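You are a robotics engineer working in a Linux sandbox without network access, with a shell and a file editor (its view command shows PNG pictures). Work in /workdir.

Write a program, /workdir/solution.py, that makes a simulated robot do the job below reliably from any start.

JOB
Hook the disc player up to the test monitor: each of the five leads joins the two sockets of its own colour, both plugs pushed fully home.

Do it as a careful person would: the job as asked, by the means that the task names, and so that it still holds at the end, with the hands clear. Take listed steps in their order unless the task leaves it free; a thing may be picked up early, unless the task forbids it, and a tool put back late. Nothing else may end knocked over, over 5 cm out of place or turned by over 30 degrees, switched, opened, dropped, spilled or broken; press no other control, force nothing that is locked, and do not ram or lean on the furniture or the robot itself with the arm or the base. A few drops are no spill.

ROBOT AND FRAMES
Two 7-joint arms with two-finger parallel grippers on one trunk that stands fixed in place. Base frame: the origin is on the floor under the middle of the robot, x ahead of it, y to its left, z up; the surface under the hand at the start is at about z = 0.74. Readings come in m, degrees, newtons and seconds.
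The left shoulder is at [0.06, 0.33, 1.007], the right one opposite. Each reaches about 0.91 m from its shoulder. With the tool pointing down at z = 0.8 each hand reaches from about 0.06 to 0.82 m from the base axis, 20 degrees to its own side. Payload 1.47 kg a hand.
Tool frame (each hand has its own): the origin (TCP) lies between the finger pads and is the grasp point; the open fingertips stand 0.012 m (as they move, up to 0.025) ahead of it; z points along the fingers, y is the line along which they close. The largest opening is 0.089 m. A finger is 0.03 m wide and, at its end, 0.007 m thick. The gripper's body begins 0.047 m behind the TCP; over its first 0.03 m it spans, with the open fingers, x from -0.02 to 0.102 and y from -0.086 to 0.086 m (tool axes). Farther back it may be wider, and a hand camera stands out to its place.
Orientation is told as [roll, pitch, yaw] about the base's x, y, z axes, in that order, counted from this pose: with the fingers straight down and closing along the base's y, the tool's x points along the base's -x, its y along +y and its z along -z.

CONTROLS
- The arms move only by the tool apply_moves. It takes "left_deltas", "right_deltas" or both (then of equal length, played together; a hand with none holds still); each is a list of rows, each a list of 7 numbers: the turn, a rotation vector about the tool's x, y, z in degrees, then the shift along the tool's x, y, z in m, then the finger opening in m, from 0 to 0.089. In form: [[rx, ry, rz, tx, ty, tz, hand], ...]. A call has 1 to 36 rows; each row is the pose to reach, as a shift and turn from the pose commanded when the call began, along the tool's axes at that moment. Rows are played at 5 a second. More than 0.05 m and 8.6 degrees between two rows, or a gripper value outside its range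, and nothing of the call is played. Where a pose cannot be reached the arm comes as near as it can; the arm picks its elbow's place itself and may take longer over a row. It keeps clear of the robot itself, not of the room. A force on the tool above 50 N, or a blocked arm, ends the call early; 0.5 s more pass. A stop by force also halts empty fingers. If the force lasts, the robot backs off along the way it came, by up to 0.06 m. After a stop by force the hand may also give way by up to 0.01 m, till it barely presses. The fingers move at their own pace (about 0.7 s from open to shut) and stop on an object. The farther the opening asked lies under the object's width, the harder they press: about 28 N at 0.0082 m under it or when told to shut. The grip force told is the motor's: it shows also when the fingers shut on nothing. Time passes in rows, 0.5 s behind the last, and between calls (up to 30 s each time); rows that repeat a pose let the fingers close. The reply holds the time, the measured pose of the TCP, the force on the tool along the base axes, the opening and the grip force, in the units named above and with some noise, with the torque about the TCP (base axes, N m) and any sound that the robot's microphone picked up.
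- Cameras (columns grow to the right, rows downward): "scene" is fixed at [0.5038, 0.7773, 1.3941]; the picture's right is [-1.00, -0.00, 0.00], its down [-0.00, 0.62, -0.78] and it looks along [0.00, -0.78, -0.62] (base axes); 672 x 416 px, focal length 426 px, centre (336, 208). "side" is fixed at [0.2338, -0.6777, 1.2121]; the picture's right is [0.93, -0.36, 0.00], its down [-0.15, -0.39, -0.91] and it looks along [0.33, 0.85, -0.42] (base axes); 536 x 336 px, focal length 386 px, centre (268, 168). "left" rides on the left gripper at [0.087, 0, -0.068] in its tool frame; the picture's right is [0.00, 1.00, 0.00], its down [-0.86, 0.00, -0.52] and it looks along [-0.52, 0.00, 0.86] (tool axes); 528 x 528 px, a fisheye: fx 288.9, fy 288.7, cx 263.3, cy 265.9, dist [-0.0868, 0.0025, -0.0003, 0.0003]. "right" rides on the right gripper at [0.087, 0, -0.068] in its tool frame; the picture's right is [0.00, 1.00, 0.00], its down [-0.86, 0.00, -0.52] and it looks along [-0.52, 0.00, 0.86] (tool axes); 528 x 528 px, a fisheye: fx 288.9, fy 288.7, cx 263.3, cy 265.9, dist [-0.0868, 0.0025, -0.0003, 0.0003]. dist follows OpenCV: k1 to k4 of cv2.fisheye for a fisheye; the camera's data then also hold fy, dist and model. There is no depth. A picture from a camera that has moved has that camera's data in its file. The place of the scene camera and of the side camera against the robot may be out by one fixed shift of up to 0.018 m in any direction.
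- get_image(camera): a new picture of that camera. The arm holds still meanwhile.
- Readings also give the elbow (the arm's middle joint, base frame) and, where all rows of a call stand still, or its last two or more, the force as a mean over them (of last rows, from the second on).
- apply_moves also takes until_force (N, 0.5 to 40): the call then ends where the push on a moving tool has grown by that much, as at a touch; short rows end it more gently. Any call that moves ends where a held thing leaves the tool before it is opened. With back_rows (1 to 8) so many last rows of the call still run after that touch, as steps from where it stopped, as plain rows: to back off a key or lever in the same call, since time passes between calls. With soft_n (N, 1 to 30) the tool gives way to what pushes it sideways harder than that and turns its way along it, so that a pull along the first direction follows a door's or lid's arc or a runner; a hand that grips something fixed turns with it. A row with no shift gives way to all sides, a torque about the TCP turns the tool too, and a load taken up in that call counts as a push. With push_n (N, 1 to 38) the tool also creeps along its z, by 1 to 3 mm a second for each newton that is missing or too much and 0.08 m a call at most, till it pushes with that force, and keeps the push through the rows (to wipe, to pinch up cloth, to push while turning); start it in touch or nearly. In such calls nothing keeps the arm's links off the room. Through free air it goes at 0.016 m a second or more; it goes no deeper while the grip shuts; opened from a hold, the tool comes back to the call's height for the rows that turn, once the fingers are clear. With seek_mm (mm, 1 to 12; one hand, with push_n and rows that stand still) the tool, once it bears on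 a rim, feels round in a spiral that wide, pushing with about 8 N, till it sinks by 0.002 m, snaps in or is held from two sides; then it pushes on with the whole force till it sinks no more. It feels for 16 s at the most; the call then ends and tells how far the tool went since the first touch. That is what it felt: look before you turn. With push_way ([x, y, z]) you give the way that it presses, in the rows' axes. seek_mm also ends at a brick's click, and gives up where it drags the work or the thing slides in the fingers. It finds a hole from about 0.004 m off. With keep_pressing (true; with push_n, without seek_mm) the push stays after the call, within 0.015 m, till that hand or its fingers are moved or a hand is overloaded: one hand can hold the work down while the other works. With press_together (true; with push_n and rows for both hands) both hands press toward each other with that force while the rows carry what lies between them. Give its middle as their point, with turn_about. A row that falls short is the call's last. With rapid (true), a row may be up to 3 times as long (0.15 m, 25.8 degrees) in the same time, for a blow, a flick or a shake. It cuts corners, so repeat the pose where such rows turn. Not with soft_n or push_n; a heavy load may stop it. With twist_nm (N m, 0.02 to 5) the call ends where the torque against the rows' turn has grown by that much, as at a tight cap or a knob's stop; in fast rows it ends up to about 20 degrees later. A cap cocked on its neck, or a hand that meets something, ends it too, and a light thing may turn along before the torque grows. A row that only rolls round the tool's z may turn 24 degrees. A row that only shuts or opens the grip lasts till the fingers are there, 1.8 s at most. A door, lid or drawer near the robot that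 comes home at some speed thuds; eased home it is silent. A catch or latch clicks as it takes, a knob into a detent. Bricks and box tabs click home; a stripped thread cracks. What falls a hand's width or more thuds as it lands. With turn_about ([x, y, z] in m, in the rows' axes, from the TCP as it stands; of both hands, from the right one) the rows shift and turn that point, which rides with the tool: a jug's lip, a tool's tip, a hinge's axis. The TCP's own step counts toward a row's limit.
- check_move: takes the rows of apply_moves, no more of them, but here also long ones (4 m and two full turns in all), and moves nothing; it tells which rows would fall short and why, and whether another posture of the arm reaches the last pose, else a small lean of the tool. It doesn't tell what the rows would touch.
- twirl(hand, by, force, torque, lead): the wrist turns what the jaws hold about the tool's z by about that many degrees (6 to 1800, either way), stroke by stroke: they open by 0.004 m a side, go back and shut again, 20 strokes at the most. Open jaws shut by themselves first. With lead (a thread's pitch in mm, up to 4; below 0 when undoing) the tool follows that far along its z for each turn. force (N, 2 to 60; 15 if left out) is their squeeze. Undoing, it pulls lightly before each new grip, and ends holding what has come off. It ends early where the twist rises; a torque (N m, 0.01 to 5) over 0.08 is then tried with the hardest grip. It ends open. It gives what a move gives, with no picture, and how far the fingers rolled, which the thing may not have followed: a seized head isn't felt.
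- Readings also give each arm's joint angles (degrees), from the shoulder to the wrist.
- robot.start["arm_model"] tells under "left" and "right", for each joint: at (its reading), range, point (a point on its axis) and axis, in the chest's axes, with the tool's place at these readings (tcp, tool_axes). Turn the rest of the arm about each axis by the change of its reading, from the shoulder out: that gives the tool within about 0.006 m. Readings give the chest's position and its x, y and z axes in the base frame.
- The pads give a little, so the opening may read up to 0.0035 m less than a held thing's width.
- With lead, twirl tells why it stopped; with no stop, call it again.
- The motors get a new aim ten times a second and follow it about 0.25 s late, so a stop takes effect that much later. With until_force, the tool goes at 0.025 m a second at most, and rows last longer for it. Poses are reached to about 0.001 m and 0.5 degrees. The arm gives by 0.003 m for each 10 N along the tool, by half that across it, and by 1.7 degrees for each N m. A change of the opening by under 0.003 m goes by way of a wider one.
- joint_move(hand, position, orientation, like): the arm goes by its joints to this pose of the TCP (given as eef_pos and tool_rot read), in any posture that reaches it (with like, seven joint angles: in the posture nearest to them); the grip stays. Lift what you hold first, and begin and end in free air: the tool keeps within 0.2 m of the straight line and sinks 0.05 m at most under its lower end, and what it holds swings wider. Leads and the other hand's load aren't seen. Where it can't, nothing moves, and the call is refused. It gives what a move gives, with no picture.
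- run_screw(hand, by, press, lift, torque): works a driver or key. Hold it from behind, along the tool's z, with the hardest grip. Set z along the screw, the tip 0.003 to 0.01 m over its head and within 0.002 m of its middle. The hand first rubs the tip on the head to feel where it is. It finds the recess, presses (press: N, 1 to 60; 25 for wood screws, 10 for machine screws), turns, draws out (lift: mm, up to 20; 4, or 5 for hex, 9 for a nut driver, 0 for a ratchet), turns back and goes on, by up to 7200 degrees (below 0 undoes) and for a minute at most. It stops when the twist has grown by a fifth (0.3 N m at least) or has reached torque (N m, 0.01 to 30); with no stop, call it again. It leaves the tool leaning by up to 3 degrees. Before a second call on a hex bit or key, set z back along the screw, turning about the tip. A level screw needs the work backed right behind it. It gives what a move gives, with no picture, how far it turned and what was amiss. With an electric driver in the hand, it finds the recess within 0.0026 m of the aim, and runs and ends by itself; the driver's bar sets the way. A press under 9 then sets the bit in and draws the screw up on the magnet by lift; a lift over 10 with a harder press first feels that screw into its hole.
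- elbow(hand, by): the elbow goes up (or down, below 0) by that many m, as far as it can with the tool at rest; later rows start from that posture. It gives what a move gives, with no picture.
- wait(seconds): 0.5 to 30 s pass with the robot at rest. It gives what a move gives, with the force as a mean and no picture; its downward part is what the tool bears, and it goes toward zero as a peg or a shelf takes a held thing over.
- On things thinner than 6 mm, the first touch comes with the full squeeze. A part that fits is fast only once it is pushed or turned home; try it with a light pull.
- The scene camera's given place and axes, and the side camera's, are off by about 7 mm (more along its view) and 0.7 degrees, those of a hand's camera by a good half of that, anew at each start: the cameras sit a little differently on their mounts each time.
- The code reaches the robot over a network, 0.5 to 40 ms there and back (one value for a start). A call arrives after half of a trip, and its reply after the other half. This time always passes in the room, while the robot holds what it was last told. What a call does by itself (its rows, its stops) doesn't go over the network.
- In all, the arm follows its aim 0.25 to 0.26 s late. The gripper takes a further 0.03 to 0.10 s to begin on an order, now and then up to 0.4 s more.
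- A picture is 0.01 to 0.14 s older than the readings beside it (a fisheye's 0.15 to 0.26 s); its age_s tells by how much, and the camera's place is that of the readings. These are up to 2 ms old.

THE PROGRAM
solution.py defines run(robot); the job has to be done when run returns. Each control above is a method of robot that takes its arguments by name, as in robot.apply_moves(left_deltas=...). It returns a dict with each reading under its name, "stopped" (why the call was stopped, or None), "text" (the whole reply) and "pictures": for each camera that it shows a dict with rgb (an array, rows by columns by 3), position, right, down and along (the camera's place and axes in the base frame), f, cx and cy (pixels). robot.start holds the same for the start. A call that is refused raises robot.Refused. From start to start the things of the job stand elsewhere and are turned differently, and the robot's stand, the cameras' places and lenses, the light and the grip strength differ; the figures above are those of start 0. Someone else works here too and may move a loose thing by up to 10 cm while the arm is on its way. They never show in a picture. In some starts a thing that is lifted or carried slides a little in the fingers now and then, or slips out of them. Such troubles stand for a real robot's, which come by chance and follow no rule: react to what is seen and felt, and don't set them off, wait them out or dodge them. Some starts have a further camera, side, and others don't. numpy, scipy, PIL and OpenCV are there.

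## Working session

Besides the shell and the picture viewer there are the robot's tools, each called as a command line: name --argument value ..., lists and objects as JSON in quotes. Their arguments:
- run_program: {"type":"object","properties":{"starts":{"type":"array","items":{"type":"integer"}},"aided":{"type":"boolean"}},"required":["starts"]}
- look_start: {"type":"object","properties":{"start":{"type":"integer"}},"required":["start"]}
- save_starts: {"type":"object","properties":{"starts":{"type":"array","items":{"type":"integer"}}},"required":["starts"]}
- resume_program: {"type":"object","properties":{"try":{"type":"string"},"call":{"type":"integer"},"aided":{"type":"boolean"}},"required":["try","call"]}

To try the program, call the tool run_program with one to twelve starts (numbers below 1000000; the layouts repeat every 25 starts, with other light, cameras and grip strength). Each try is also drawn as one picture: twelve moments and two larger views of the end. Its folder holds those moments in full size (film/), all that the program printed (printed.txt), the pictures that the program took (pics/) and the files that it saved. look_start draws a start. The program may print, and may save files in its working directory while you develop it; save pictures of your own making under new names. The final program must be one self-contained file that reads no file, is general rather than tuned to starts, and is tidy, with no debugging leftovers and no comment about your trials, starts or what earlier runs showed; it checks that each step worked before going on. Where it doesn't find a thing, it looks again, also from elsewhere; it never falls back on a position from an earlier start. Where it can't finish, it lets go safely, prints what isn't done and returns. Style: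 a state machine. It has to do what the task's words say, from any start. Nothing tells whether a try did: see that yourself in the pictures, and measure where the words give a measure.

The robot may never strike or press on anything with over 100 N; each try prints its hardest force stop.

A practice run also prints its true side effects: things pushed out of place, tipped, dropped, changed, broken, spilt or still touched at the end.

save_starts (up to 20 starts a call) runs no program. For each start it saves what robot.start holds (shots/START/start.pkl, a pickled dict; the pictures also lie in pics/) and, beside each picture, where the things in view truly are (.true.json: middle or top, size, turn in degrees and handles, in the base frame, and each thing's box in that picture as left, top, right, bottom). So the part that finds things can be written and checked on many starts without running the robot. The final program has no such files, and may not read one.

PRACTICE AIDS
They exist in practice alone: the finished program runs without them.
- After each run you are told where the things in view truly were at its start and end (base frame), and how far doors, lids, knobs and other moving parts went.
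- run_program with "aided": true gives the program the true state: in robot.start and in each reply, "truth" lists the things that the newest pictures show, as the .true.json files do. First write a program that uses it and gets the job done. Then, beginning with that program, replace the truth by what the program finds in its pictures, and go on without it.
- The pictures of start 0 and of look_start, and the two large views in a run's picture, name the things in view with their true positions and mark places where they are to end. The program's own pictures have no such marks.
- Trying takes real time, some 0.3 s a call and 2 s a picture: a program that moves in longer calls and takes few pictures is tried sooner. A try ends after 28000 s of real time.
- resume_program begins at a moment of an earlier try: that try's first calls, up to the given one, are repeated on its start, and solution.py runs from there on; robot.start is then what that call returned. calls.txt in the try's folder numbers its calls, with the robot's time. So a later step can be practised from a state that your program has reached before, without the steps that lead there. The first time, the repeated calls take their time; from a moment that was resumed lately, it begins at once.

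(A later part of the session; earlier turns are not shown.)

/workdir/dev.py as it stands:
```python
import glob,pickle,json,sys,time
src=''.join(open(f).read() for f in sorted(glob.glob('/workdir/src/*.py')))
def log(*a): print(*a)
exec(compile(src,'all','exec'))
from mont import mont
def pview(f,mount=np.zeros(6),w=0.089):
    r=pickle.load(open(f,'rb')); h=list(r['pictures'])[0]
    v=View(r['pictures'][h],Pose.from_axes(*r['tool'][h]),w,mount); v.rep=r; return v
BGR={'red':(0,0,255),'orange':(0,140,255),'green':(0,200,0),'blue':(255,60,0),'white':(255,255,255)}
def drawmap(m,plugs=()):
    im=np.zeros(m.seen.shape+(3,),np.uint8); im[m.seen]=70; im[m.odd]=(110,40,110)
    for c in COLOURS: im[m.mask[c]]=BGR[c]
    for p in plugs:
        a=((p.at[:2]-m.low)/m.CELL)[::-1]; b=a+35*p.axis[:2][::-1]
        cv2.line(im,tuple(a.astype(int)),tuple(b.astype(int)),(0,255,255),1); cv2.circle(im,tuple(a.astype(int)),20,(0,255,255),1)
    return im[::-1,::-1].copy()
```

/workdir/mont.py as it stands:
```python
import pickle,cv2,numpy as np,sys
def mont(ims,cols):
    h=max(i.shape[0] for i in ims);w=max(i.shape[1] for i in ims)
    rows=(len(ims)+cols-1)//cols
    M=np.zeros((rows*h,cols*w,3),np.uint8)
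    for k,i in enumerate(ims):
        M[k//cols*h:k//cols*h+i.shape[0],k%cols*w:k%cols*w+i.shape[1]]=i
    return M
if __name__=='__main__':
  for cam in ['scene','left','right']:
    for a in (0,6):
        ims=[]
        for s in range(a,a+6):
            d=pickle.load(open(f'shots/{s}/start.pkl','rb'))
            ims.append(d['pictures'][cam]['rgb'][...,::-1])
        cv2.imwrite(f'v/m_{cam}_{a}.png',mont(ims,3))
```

View /workdir/v/a.png

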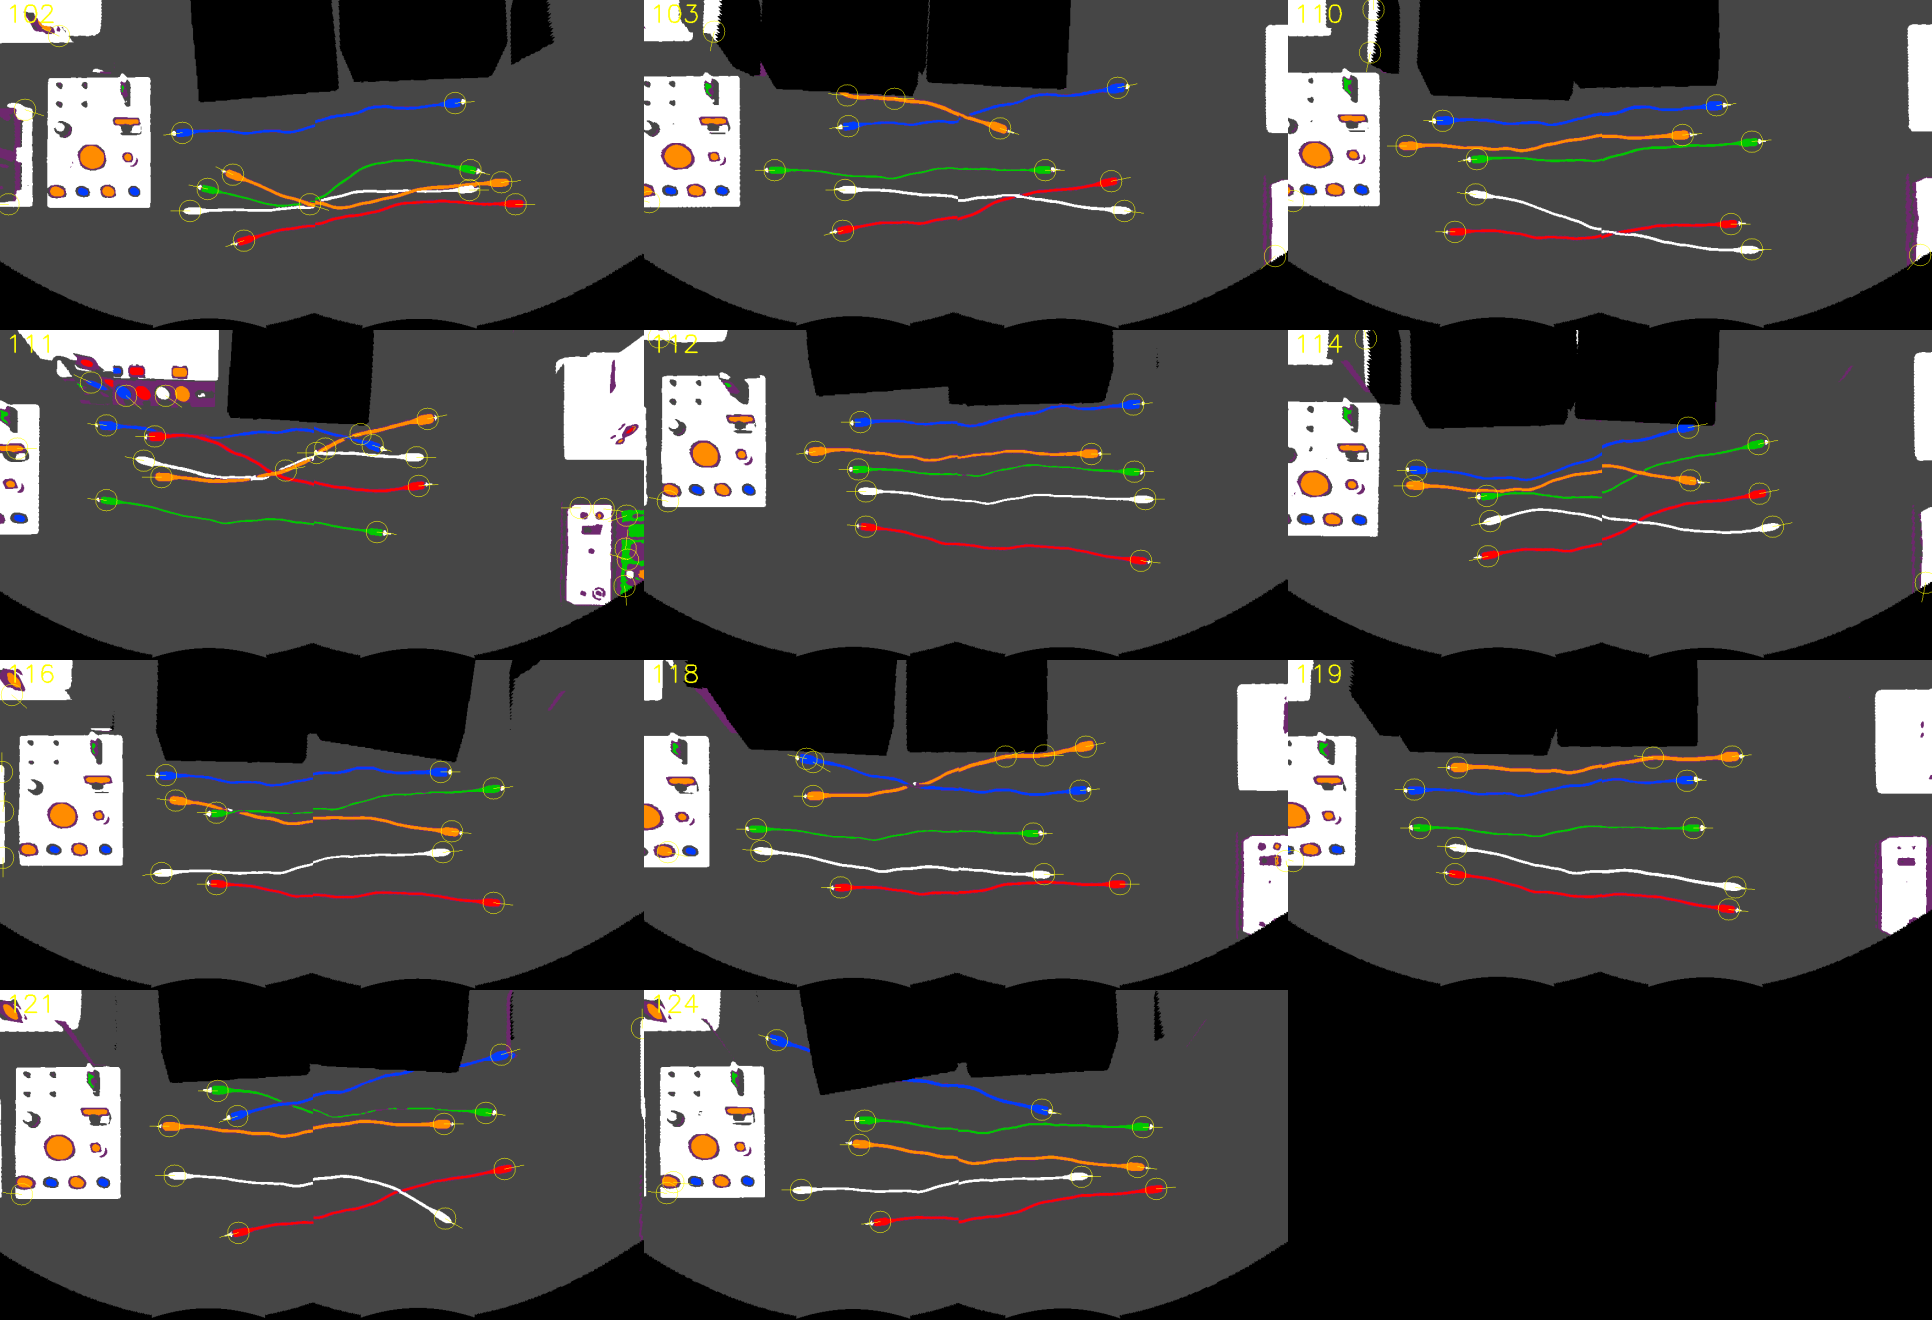

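```bash
cd /workdir; ls; wc -l src/*.py dev.py t1.py lib0.py; cat src/a_geometry.py
```

```text
ba0.py
cam.py
col.py
dev.py
lib0.py
lst.py
mont.py
pics
runs
shots
solution.py
src
start0
t1.py
v
  172 src/a_geometry.py
  367 src/b_vision.py
   16 dev.py
   24 t1.py
   37 lib0.py
  616 total
"""Hook a disc player up to a test monitor with five phono leads.

The left hand serves the left unit and the right hand the right one, one plug
at a time.  Everything is found in the pictures of the two hand cameras, which
are first calibrated on the rows of sockets.  Job is the state machine.
Lengths are in metres, angles in degrees, places in the base frame.
"""
from dataclasses import dataclass, field
from functools import cached_property

import cv2
import numpy as np
from scipy import ndimage
from scipy.optimize import least_squares, minimize
from scipy.spatial.transform import Rotation

HANDS = ("left", "right")
SIDE = {"left": 1, "right": -1}
COLOURS = ("red", "orange", "green", "blue", "white")
UP = np.array([0.0, 0.0, 1.0])
TOOL_DOWN = np.diag([-1.0, 1.0, -1.0])
BENCH_GUESS = 0.74

# A plug, along its axis from its middle toward the pin: (station, radius).
BOOT = ((-0.0275, 0.0026), (-0.0155, 0.0041))
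BODY = ((-0.0155, 0.0052), (-0.0140, 0.0065), (0.0090, 0.0065), (0.0105, 0.0052))
STUB = ((-0.0360, 0.0020), (-0.0275, 0.0020))
PIN_TIP = 0.0275
PIN_LENGTH = 0.012
PLUG_RADIUS = 0.0063
CABLE_RADIUS = 0.002
CABLE_LENGTH = 0.45

# A unit: its row of sockets, its case, and the screen that the monitor carries.
SOCKET_PITCH = 0.033
SOCKET_HEIGHT = 0.033
DISC_RADIUS = 0.01065
CASE = ((0.0, 0.17), (-0.125, 0.125), (-SOCKET_HEIGHT, 0.026))
SCREEN = ((0.06, 0.13), (-0.10, 0.10), (0.026, 0.18))

# The gripper, nearly shut.
FINGER_TIP = 0.0253
FINGER_HALF_WIDTH = 0.015
FINGER_THICKNESS = 0.007
WIDE_OPEN = 0.089


def heading(yaw):
    """The level unit vector at this yaw."""
    return np.array([np.cos(np.radians(yaw)), np.sin(np.radians(yaw)), 0.0])


def yaw_of(vector):
    return float(np.degrees(np.arctan2(vector[1], vector[0])))


def wrap(angle, about=0.0):
    return (angle - about + 180.0) % 360.0 - 180.0 + about


def norm(vector):
    return float(np.linalg.norm(vector))


def corners(box):
    return np.array([[x, y, z] for x in box[0] for y in box[1] for z in box[2]])


@dataclass
class Pose:
    """A tool pose.  The fingers lean toward the yaw, then roll about it."""
    at: np.ndarray
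    yaw: float = 0.0
    lean: float = 0.0
    roll: float = 0.0

    @classmethod
    def from_axes(cls, at, axes, near_yaw=0.0):
        yaw, roll, pitch = Rotation.from_matrix(axes @ TOOL_DOWN).as_euler("ZXY", degrees=True)
        return cls(np.array(at, float), wrap(yaw, near_yaw), -pitch, roll)

    @property
    def axes(self):
        turn = Rotation.from_euler("ZXY", [self.yaw, self.roll, -self.lean], degrees=True)
        return turn.as_matrix() @ TOOL_DOWN

    @property
    def angles(self):
        return np.array([self.yaw, self.lean, self.roll])

    def shifted(self, by):
        return Pose(self.at + by, *self.angles)

    def at_height(self, z):
        return self.shifted((z - self.at[2]) * UP)

    def toward(self, other, part):
        return Pose(self.at + part * (other.at - self.at),
                    *(self.angles + part * (other.angles - self.angles)))

    def to_base(self, points):
        return self.at + np.asarray(points) @ self.axes.T

    def to_tool(self, points):
        return (np.asarray(points) - self.at) @ self.axes


@dataclass
class Unit:
    """The player or the monitor: the middle socket's place and the way in."""
    centre: np.ndarray
    yaw: float
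    colours: tuple
    has_screen: bool = False
    plugged: set = field(default_factory=set)

    @property
    def inward(self):
        return heading(self.yaw)

    @property
    def frame(self):
        return np.array([heading(self.yaw), heading(self.yaw + 90), UP])

    @property
    def sockets(self):
        return self.centre + np.outer(np.arange(-2, 3) * SOCKET_PITCH, self.frame[1])

    @property
    def boxes(self):
        return (CASE, SCREEN) if self.has_screen else (CASE,)

    def socket(self, colour):
        return self.sockets[self.colours.index(colour)]

    def seat(self, colour):
        """Where the middle of a plug is when it is home."""
        return self.socket(colour) - (PIN_TIP - PIN_LENGTH) * self.inward

    def distance(self, points):
        """How far the points are from the unit."""
        local = (np.asarray(points) - self.centre) @ self.frame.T
        gaps = [np.linalg.norm(local - np.clip(local, *np.array(box).T), axis=-1) for box in self.boxes]
        return np.min(gaps, axis=0)


@dataclass
class Plug:
    colour: str
    at: np.ndarray
    yaw: float
    score: float = 1.0

    @property
    def axis(self):
        return heading(self.yaw)


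def plug_rings(at, axis, profile):
    """Points on the surface of one part of a plug."""
    across = np.cross(UP, axis) / norm(np.cross(UP, axis))
    angle = np.linspace(0, 2 * np.pi, 16, endpoint=False)
    ring = np.outer(np.cos(angle), across) + np.outer(np.sin(angle), np.cross(axis, across))
    return np.concatenate([at + station * axis + radius * ring for station, radius in profile])


def finger_tip(opening):
    """How far the fingertips stand ahead of the TCP at this opening."""
    return float(np.interp(opening, [0.0, 0.012, 0.025, 0.04, 0.065, WIDE_OPEN],
                           [0.0245, FINGER_TIP, FINGER_TIP, 0.0242, 0.020, 0.0124]))
```

```bash
cd /workdir; cat src/b_vision.py; cat dev.py; cat t1.py; cat lib0.py
```

```text
# ---------------------------------------------------------------- pictures

# Hue range and the saturation of a clean patch, in a picture whose bench is made grey.
PAINT = {"red": (-14, 12.5, 1.3), "orange": (12.5, 44, 1.1), "green": (85, 155, 0.68), "blue": (-165, -105, 0.72)}


class View:
    """A hand camera's picture, with the tool's pose and opening at that time."""

    def __init__(self, picture, tool, opening, mount):
        self.rgb = np.asarray(picture["rgb"])
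        self.tool, self.opening = tool, opening
        self.focal = np.array([picture["f"], picture.get("fy", picture["f"])])
        self.centre = np.array([picture["cx"], picture["cy"]])
        self.dist = np.array(picture["dist"])
        self.given_at = np.array(picture["position"], float)
        given = np.array([picture["right"], picture["down"], picture["along"]], float).T
        self.given_axes = Rotation.from_matrix(given).as_matrix()
        self.remount(mount)

    def remount(self, mount):
        """Correct the camera's given place by a shift and a turn in its own axes."""
        self.at = self.given_at + self.given_axes @ mount[:3]
        self.axes = self.given_axes @ Rotation.from_rotvec(mount[3:]).as_matrix()

    def _stretch(self, angle):
        return np.polyval(np.r_[self.dist[::-1], 1.0], angle * angle)

    def project(self, points):
        local = (np.asarray(points) - self.at) @ self.axes
        radius = np.hypot(local[..., 0], local[..., 1]) + 1e-12
        angle = np.minimum(np.arctan2(radius, local[..., 2]), 1.5)
        return local[..., :2] * (angle * self._stretch(angle) / radius)[..., None] * self.focal + self.centre

    def camera_rays(self, pixels):
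        flat = (np.asarray(pixels) - self.centre) / self.focal
        radius = np.linalg.norm(flat, axis=-1) + 1e-12
        angle = radius
        for _ in range(12):
            angle = radius / self._stretch(angle)
        return np.concatenate([flat * (np.sin(angle) / radius)[..., None], np.cos(angle)[..., None]], -1)

    def sample(self, image, points, outside=0.0):
        """The image's values where these points show."""
        return self.sample_pixels(image, self.project(points), outside)

    @staticmethod
    def sample_pixels(image, pixels, outside=0.0):
        return ndimage.map_coordinates(image, [pixels[..., 1], pixels[..., 0]], np.float32, order=1, cval=outside)

    def outline(self, *parts):
        """The mask of some convex bodies, each given by points."""
        mask = np.zeros(self.rgb.shape[:2], np.uint8)
        for points in parts:
            hull = cv2.convexHull(np.round(self.project(points) * 16).astype(np.int32))
            cv2.fillConvexPoly(mask, hull, 1, shift=4)
        return mask

    @cached_property
    def clear(self):
        """1 where the picture shows the room, 0 on the gripper and off the lens."""
        half, tip = self.opening / 2, finger_tip(self.opening)
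        parts = []
        for sign in (1, -1):
            section = (((0, tip), (0.007, tip), (0, tip - 0.047), (0.007, tip - 0.047)),
                       ((0, tip - 0.018), (0.013, tip - 0.018), (0, tip - 0.05), (0.013, tip - 0.05)),
                       ((0.002, tip - 0.042), (0.016, tip - 0.042), (0.034, tip - 0.066), (0.002, tip - 0.08),
                        (0.05, tip - 0.08)))
            for shape in section:
                parts.append(self.tool.to_base([[x, sign * (half + y), z] for y, z in shape
                                                for x in (-FINGER_HALF_WIDTH, FINGER_HALF_WIDTH)]))
        hidden = self.outline(*parts)
        rows, columns = np.indices(hidden.shape)
        hidden[np.hypot(columns - self.centre[0], rows - self.centre[1]) > 0.97 * self.focal[0]] = 1
        hidden[rows > self.centre[1] + 0.56 * self.focal[1]] = 1
        return 1 - cv2.dilate(hidden, np.ones((5, 5), np.uint8))

    @cached_property
    def bench_colour(self):
        height, width = self.rgb.shape[:2]
        patch = self.rgb[height // 8:height // 2:2, width // 5:4 * width // 5:2].reshape(-1, 3)
        return np.maximum(np.median(patch, axis=0), 10.0)

    @cached_property
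    def tones(self):
        """Hue, saturation and brightness, all counted from the bench's colour."""
        even = cv2.GaussianBlur(self.rgb.astype(np.float32), (0, 0), 0.6) / self.bench_colour
        warm = even[..., 0] - (even[..., 1] + even[..., 2]) / 2
        yellow = (even[..., 1] - even[..., 2]) * 0.866
        bright = even.mean(axis=2)
        return np.degrees(np.arctan2(yellow, warm)), np.hypot(warm, yellow) / (bright + 0.05), bright

    @cached_property
    def paint(self):
        """For each colour, how much of each pixel has it: 0 to 1."""
        hue, saturation, bright = self.tones
        lit = np.clip((bright - 0.12) / 0.08, 0, 1)
        maps = {colour: (hue > low) * (hue <= high) * lit * np.clip(2 * saturation / full - 0.5, 0, 1)
                for colour, (low, high, full) in PAINT.items()}
        glare = min(1.7, float(np.mean(255.0 / self.bench_colour)))
        pale = (saturation < 0.5) & (hue > -25) & (hue < 60)
        shining = np.clip(2 * (bright - 1) / (glare - 1) - 0.5, 0, 1) * (saturation > 0.1)
        fringe = cv2.dilate((saturation > 0.6).astype(np.uint8), np.ones((5, 5), np.uint8))
        shaded = np.clip((saturation - 0.13) / 0.1, 0, 1) * np.clip((bright - 0.5) / 0.25, 0, 1) * (1 - fringe)
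        maps["white"] = pale * np.maximum(shining, shaded)
        return {colour: amount.astype(np.float32) for colour, amount in maps.items()}

    @cached_property
    def value(self):
        return self.rgb.max(axis=2).astype(np.float32)

    def seated_plugs(self, unit, colours):
        """The mask of these plugs, sitting in the unit."""
        return self.outline(*[plug_rings(unit.seat(colour), unit.inward, part)
                              for colour in colours for part in (BODY, BOOT)])


# ---------------------------------------------------------------- sockets

def circle(radius, angles, across):
    angles = np.radians(angles)
    return radius * (np.outer(np.cos(angles), across) + np.outer(np.sin(angles), UP))


def search_unit(view, near, reach, colours=None):
    """Look for a row of five sockets, each of another colour, within reach (x, y) of a place."""
    cell = 0.002
    xs = np.arange(-reach[0] - 0.03, reach[0] + 0.03, cell)
    ys = np.arange(-reach[1] - 0.07, reach[1] + 0.07, cell)
    grid = near + np.stack(np.meshgrid(xs, ys, [0.0], indexing="ij"), -1)
    inner = view.project(grid + circle(0.007, np.arange(0, 360, 45), heading(90)))
    outer = view.project(grid + circle(0.0145, [0, 40, 75, 105, 140, 180], heading(90)))
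    dark = view.sample_pixels((view.tones[2] < 0.55).astype(np.float32), outer).mean(-1)
    discs = np.array([view.sample_pixels(view.paint[c] * view.clear, inner).mean(-1) * dark ** 2 for c in COLOURS])
    best = None
    for yaw in np.arange(-24, 25, 1.5):
        steps = np.outer(np.arange(-2, 3), heading(yaw + 90)[:2]) * SOCKET_PITCH / cell
        slots = np.array([np.roll(discs, -np.round(step).astype(int), (1, 2)) for step in steps])
        if colours:
            total = sum(slots[i, COLOURS.index(c)] for i, c in enumerate(colours))
        else:
            total = np.minimum(slots.max(1).sum(0), slots.max(0).sum(0))
        total = ndimage.uniform_filter(total, 2) * (np.abs(grid[:, :, 0, :2] - near[:2]) <= reach).all(-1)
        i, j = np.unravel_index(total.argmax(), total.shape)
        if best is None or total[i, j] > best[0]:
            best = total[i, j], grid[i, j, 0], yaw, slots[:, :, i, j]
    score, centre, yaw, table = best
    if colours:
        return Unit(centre, yaw, colours) if score > 1.7 else None
    order = tuple(COLOURS[k] for k in table.argmax(1))
    return Unit(centre, yaw, order) if len(set(order)) == 5 and table.max(1).min() > 0.25 else None


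def rim_rays(view, unit, slack, ignore=None):
    """Rays, in the camera's axes, to points on the rims of the sockets' discs, and whose they are."""
    across = unit.frame[1]
    usable = view.clear * (1 - cv2.dilate(view.seated_plugs(unit, unit.plugged), np.ones((7, 7), np.uint8)))
    usable = (usable if ignore is None else usable * (1 - ignore)).astype(np.float32)
    spokes = circle(1.0, np.arange(0, 360, 7.5), across)
    steps = np.arange(-slack, slack + 1e-6, 0.001)
    shifts = steps[:, None, None] * across + steps[None, :, None] * UP
    rims = unit.sockets[:, None] + shifts[:, :, None, None]
    inside = view.project(rims + (DISC_RADIUS - 0.002) * spokes[::3])
    outside = view.project(rims + (DISC_RADIUS + 0.002) * spokes[::3])
    level = np.log(view.value + 10)
    step = np.clip(view.sample_pixels(level, inside) - view.sample_pixels(level, outside), -0.7, 0.7)
    fit = (step * view.sample_pixels(usable, inside) * view.sample_pixels(usable, outside)).sum((2, 3))
    shift = shifts[np.unravel_index(ndimage.gaussian_filter(fit, 1.0).argmax(), fit.shape)]

    radii = DISC_RADIUS + np.linspace(-0.0035, 0.0035, 29)
    lines = view.project(unit.sockets[:, None, None] + shift + spokes[:, None] * radii[:, None])
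    profile = view.sample_pixels(view.value, lines)
    high, low = profile[..., :4].mean(-1), profile[..., -4:].mean(-1)
    good = (view.sample_pixels(usable, lines).min(-1) > 0.99) & (high > 1.45 * low + 6)
    part = np.clip(2 * (profile - low[..., None]) / np.maximum(high - low, 1)[..., None] - 0.5, 0, 1)
    edge = radii[0] + (part.sum(-1) - 0.5) * (radii[1] - radii[0])
    points = unit.sockets[:, None] + shift + spokes * edge[..., None]
    return view.camera_rays(view.project(points[good])), np.nonzero(good)[0]


def rim_errors(view, unit, rays, owners):
    """By how much the rays miss the rims, on the unit's panel."""
    rays = rays @ view.axes.T
    hits = view.at + rays * ((unit.centre - view.at) @ unit.inward / (rays @ unit.inward))[:, None]
    return np.linalg.norm(hits - unit.sockets[owners], axis=1) - DISC_RADIUS


def track_unit(view, unit, slack=0.008, ignore=None):
    """Bring the unit's place up to date from one picture.  False if it isn't where it was."""
    trial = Unit(unit.centre, unit.yaw, unit.colours, unit.has_screen, unit.plugged)
    start = np.r_[unit.centre[:2], unit.yaw]

    def errors(guess):
        trial.centre, trial.yaw = np.r_[guess[:2], unit.centre[2]], guess[2]
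        return np.r_[rim_errors(view, trial, rays, owners) / 0.0003, (guess - start) / [0.01, 0.01, 1.0]]

    for reach in (slack, 0.002):
        rays, owners = rim_rays(view, trial, reach, ignore)
        if len(owners) < 25:
            return False
        fit = least_squares(errors, np.r_[trial.centre[:2], trial.yaw], x_scale=[0.001, 0.001, 0.5], loss="soft_l1")
        close = np.abs(errors(fit.x)[:-3]) < 2.5
    seen = [i for i in range(5) if np.sum(close & (owners == i)) >= 8]
    tinted = [view.sample(view.paint[unit.colours[i]], trial.sockets[i] + circle(0.007, np.arange(0, 360, 30),
                                                                                 trial.frame[1])).mean() for i in seen]
    if close.mean() < 0.7 or np.sum(np.array(tinted) > 0.2) < 2:
        return False
    unit.centre, unit.yaw = trial.centre, float(trial.yaw)
    return True


def calibrate(views, unit):
    """Fit the camera's mount and the unit's place to several pictures.  Gives the mount, or None."""
    def errors(guess):
        unit.centre, unit.yaw = guess[6:9].copy(), float(guess[9])
        terms = [guess[:3] / 0.004, guess[3:6] / 0.007]
        for view, (rays, owners) in zip(views, rims):
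            view.remount(guess[:6])
            terms.append(rim_errors(view, unit, rays, owners) / (0.003 * norm(view.at - unit.centre)))
        return np.concatenate(terms)

    guess = np.r_[np.zeros(6), unit.centre, unit.yaw]
    for slack in (0.014, 0.006, 0.002):
        rims = [rim_rays(view, unit, slack) for view in views]
        guess = least_squares(errors, guess, x_scale=[0.001] * 3 + [0.003] * 3 + [0.001] * 3 + [0.5], loss="soft_l1").x
        misses = np.abs(errors(guess)[6:])
    log("calibrate", guess.round(4), [len(o) for _, o in rims], "fit", np.median(misses).round(2), np.mean(misses < 1.5).round(2))  #DEV
    enough = sum(len(owners) >= 40 for _, owners in rims) >= 3
    return guess[:6] if enough and np.mean(misses < 1.5) > 0.8 else None


# ---------------------------------------------------------------- leads

class BenchMap:
    """The bench from above, a cell to the millimetre, drawn from the best of some pictures."""
    CELL = 0.001

    def __init__(self, views, units, bench, low, high):
        self.bench, self.low = bench, np.array(low[:2], float)
        xs, ys = (np.arange(low[k], high[k], self.CELL) for k in (0, 1))
        self.points = np.stack(np.meshgrid(xs, ys, [bench + 0.004], indexing="ij"), -1)[:, :, 0]
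        shape = self.points.shape[:2]
        self.paint = {colour: np.zeros(shape, np.float32) for colour in COLOURS}
        self.odd = np.zeros(shape, bool)
        nearest = np.full(shape, np.inf)
        for view in views:
            pixels = view.project(self.points)
            distance = np.linalg.norm(self.points - view.at, axis=-1)
            take = (view.sample_pixels(self.bench_shown(view, units), pixels) > 0.99) & (distance < nearest)
            nearest[take] = distance[take]
            for colour in COLOURS:
                self.paint[colour][take] = view.sample_pixels(view.paint[colour], pixels[take])
            _, saturation, bright = view.tones
            self.odd[take] = view.sample_pixels(((saturation > 0.3) | (bright < 0.3)).astype(np.float32),
                                                pixels[take]) > 0.5
        self.seen = np.isfinite(nearest)
        self.mask = {colour: self.without_specks(self.paint[colour] > 0.5) for colour in COLOURS}

    @staticmethod
    def bench_shown(view, units):
        shown = view.clear.copy()
        for unit in units:
            shown &= 1 - view.seated_plugs(unit, unit.plugged)
            for box in unit.boxes:
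                for left in np.linspace(*box[1], 10, endpoint=False):
                    slab = (box[0], (left, left + np.ptp(box[1]) / 10), box[2])
                    shown &= 1 - view.outline(unit.centre + corners(slab) @ unit.frame)
        return shown.astype(np.float32)

    @staticmethod
    def without_specks(mask, least=25):
        labels, _ = ndimage.label(mask, np.ones((3, 3)))
        return mask & (np.bincount(labels.ravel())[labels] >= least)

    def sample(self, image, points, outside=0.0):
        cells = (np.asarray(points)[..., :2] - self.low) / self.CELL
        return ndimage.map_coordinates(image.astype(np.float32), [cells[..., 0], cells[..., 1]], order=1, cval=outside)

    def find_plugs(self, colour):
        """Loose plugs of this colour, the surest first."""
        def patch(along, across):
            return np.array([[s, v] for s in along for v in across]) * 0.001

        body = patch(range(-13, 9, 3), (-4, -2, 0, 2, 4))
        boot = patch(range(-29, -16, 2), (-1, 0, 1))
        beside = np.r_[patch(range(-12, 9, 4), (-13, -11, 11, 13)), patch(range(-32, -20, 2), (-9, -7, 7, 9))]
        ahead = patch(range(17, 28, 2), (-4, -2, 0, 2, 4))
        paint = self.paint[colour]
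        depth = ndimage.distance_transform_edt(self.mask[colour])
        spots = self.points[::2, ::2][((depth >= 3.5) & (depth < 13))[::2, ::2]]
        wide = ndimage.maximum_filter(depth, 25) >= 13
        spots = spots[self.sample(wide, spots) < 0.5]
        if not len(spots):
            return []
        yaws = np.arange(-180, 180, 6)
        scores = np.zeros((len(spots), len(yaws)))
        for k, yaw in enumerate(yaws):
            frame = np.array([heading(yaw), heading(yaw + 90)])
            inside, tail, flank, front = (self.sample(paint, spots[:, None] + part @ frame).mean(1)
                                          for part in (body, boot, beside, ahead))
            scores[:, k] = 0.7 * inside + 0.3 * tail - 0.8 * flank - 0.5 * front - 0.5 * (tail < 0.3)
        plugs = []
        while scores.max() > 0.55:
            i, k = np.unravel_index(scores.argmax(), scores.shape)
            plug = Plug(colour, np.r_[spots[i, :2], self.bench + PLUG_RADIUS], float(yaws[k]), float(scores[i, k]))
            scores[np.linalg.norm(spots - spots[i], axis=1) < 0.013] = 0
            scores[np.linalg.norm(spots - spots[i], axis=1) < 0.03, :] -= 0.2
            if self.has_cable(plug):
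                plugs.append(plug)
        return plugs

    def has_cable(self, plug):
        """Whether a thin line of the plug's colour goes on from its back, or out of sight."""
        fan = np.array([heading(plug.yaw + 180 + turn) for turn in np.arange(-45, 46, 1.5)])
        arcs = plug.at + np.arange(0.036, 0.075, 0.006)[:, None, None] * fan
        filled = (self.sample(self.mask[plug.colour], arcs) > 0.5).mean(1)
        hidden = self.sample(self.seen, arcs[:, len(fan) // 2]) < 0.5
        return np.mean((filled > 0) & (filled < 0.4) | hidden) > 0.55


def fit_plug(view, colour, place, count, pull=None, ignore=None):
    """Match a plug's outline to the picture.

    place(values) gives the plug's middle and axis for so many values, which start at 0 and are
    scaled like millimetres.  Gives the values, and how well the outline fits: up to 1.
    """
    zoom = 3
    at, axis = place(np.zeros(count))
    around = view.project(plug_rings(at, axis, ((-0.05, 0.018), (0.03, 0.018))))
    low, high = np.floor(around.min(0)), np.ceil(around.max(0))
    columns, rows = (low[k] + np.arange(int(high[k] - low[k]) * zoom) / zoom for k in (0, 1))
    pixels = np.stack(np.meshgrid(columns, rows), -1)
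    paint = view.sample_pixels(view.paint[colour], pixels)
    counts = view.sample_pixels(np.ones_like(view.value) if ignore is None else 1.0 - ignore, pixels)
    vote = (2 * paint - 1) * counts

    def outline(values):
        mask = np.zeros(paint.shape, np.uint8)
        for part in (BODY, BOOT, STUB):
            points = (view.project(plug_rings(*place(values), part)) - low) * zoom
            cv2.fillConvexPoly(mask, cv2.convexHull(np.round(points * 16).astype(np.int32)), 255, cv2.LINE_AA, 4)
        return mask * np.float32(1 / 255)

    area = max(float((outline(np.zeros(count)) * counts).sum()), 1.0)

    def cost(values):
        return -float((outline(values) * vote).sum()) / area + (0 if pull is None else np.sum(pull * values ** 2))

    values = np.zeros(count)
    for size in (2.5, 0.8):
        simplex = values + np.vstack([np.zeros(count), size * np.eye(count)])
        values = minimize(cost, values, method="Nelder-Mead",
                          options={"initial_simplex": simplex, "xatol": 0.05, "fatol": 1e-4}).x
    mask = outline(values) * counts
    return values, float((mask * paint).sum() / max(mask.sum(), 1.0))


def refine_plug(view, plug):
    """A loose plug's exact place, from a picture taken close by."""
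    def place(values):
        return plug.at + np.r_[values[:2] * 0.001, 0.0], heading(plug.yaw + 2 * values[2])

    values, score = fit_plug(view, plug.colour, place, 3)
    at, axis = place(values)
    return Plug(plug.colour, at, yaw_of(axis), score)


import glob,pickle,json,sys,time
src=''.join(open(f).read() for f in sorted(glob.glob('/workdir/src/*.py')))
def log(*a): print(*a)
exec(compile(src,'all','exec'))
from mont import mont
def pview(f,mount=np.zeros(6),w=0.089):
    r=pickle.load(open(f,'rb')); h=list(r['pictures'])[0]
    v=View(r['pictures'][h],Pose.from_axes(*r['tool'][h]),w,mount); v.rep=r; return v
BGR={'red':(0,0,255),'orange':(0,140,255),'green':(0,200,0),'blue':(255,60,0),'white':(255,255,255)}
def drawmap(m,plugs=()):
    im=np.zeros(m.seen.shape+(3,),np.uint8); im[m.seen]=70; im[m.odd]=(110,40,110)
    for c in COLOURS: im[m.mask[c]]=BGR[c]
    for p in plugs:
        a=((p.at[:2]-m.low)/m.CELL)[::-1]; b=a+35*p.axis[:2][::-1]
        cv2.line(im,tuple(a.astype(int)),tuple(b.astype(int)),(0,255,255),1); cv2.circle(im,tuple(a.astype(int)),20,(0,255,255),1)
    return im[::-1,::-1].copy()
from dev import *
ims=[]
for d in sorted(glob.glob('runs/006*')):
    V=[pview(f) for f in sorted(glob.glob(d+'/p00*.pkl'))]
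    t=time.time()
    U=[search_unit(V[2],np.array([0.7,0.24,0.773]),(0.1,0.16)),search_unit(V[3],np.array([0.7,-0.05,0.773]),(0.1,0.16))]
    t1=time.time()-t
    if None in U: print(d,'none',U); continue
    U[1].has_screen=True
    ok=[track_unit(V[2+k],U[k]) for k in(0,1)]
    t=time.time()
    m=BenchMap(V[:2],U,0.74,(0.25,-0.55),(0.85,0.62)); t2=time.time()-t
    P=[p for c in COLOURS for p in m.find_plugs(c)]; t3=time.time()-t
    tr={(o['name'],tuple(o['centre'])) for v in V for o in v.rep['truth'] if o['name'].endswith(' plug')}
    e=[min(norm(p.at-c) for n,c in tr if n.startswith(p.colour)) for p in P]
    print(d[-3:],ok,[(u.centre[:2].round(3).tolist(),round(u.yaw,1),''.join(c[0] for c in u.colours)) for u in U],len(P),'err',np.round(max(e)*1e3),'minscore %.2f'%min(p.score for p in P),'t %.1f %.1f %.1f'%(t1,t2,t3))
    im=drawmap(m,P);cv2.putText(im,d[-3:],(10,40),0,1.5,(0,255,255),2);ims.append(cv2.resize(im,None,fx=.55,fy=.55,interpolation=cv2.INTER_AREA))
cv2.imwrite('v/a.png',mont(ims,3))
V=[pview(f) for f in sorted(glob.glob('runs/004_start0/p0*.pkl'))[:16]]
for k,near in((0,[0.7,0.24,0.773]),(1,[0.7,-0.05,0.773])):
  for sel in (range(8),(0,2,4,5),(0,2,3,5,6)):
    vs=[V[k::2][i] for i in sel]
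    for v in vs: v.remount(np.zeros(6))
    u=search_unit(vs[0],np.array(near),(0.1,0.16)); calibrate(vs,u)
import numpy as np, cv2, pickle, time
from scipy.spatial.transform import Rotation as Rot
R0=np.diag([-1.,1,-1])
def rpy(r,p,y): return Rot.from_euler('xyz',[r,p,y],degrees=True).as_matrix()@R0
class B:
    def __init__(s,robot):
        s.r=robot; s.last=robot.start; s.n=0; s.log=[]
        s.cmd={h:s.pose(h) for h in('left','right')}
        s.w={h:s.last[h+'_width'] for h in('left','right')}
    def pose(s,h): return np.array(s.last[h+'_eef_pos']),rpy(*s.last[h+'_tool_rot'])
    def rows(s,h,p,R,w,n):
        p0,Ra=s.cmd[h]; rv=Rot.from_matrix(Ra.T@R).as_rotvec(degrees=True); d=Ra.T@(np.array(p)-p0)
        return [[*map(float,rv*(k+1)/n),*map(float,d*(k+1)/n),float(min(w,0.089))] for k in range(n)]
    def go(s,step=0.03,hold=0,show=True,**kw):
        g={h:kw.pop(h) for h in('left','right') if h in kw}
        n=1
        for h,(p,R,w) in g.items():
            p0,Ra=s.cmd[h]
            n=max(n,int(np.ceil(np.linalg.norm(np.array(p)-p0)/step)),int(np.ceil(np.degrees(Rot.from_matrix(Ra.T@R).magnitude())/8)))
        a={}
        for h,(p,R,w) in g.items():
            r=s.rows(h,p,R,w,n); a[h+'_deltas']=r+[r[-1]]*hold
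        t=time.time()
        s.last=s.r.apply_moves(**a,**kw)
        for h,(p,R,w) in g.items():
            s.cmd[h]=(np.array(p,float),R) if not s.last['stopped'] else s.pose(h); s.w[h]=w
        if show:
            print('GO',{h:np.round(v[0],4).tolist() for h,v in g.items()},kw,'real %.1f'%(time.time()-t),'stopped',s.last['stopped'],list(s.last.get('pictures',{})))
            for h in g: print('  ',s.last['time'],h,*[s.last[h+k] for k in('_eef_pos','_tool_rot','_force','_moment','_width','_gripper_force','_joint angles')])
        return s.last
    def pic(s,c,tag=''):
        t=time.time()
        r=s.r.get_image(camera=c)
        r={k:v for k,v in r.items()}
        r['tag']=tag; r['tool']={h:s.pose(h) for h in('left','right')}
        pickle.dump(r,open(f'p{s.n:03d}_{c}.pkl','wb')); print('PIC',s.n,c,tag,'real %.1f'%(time.time()-t)); s.n+=1
        return r
```

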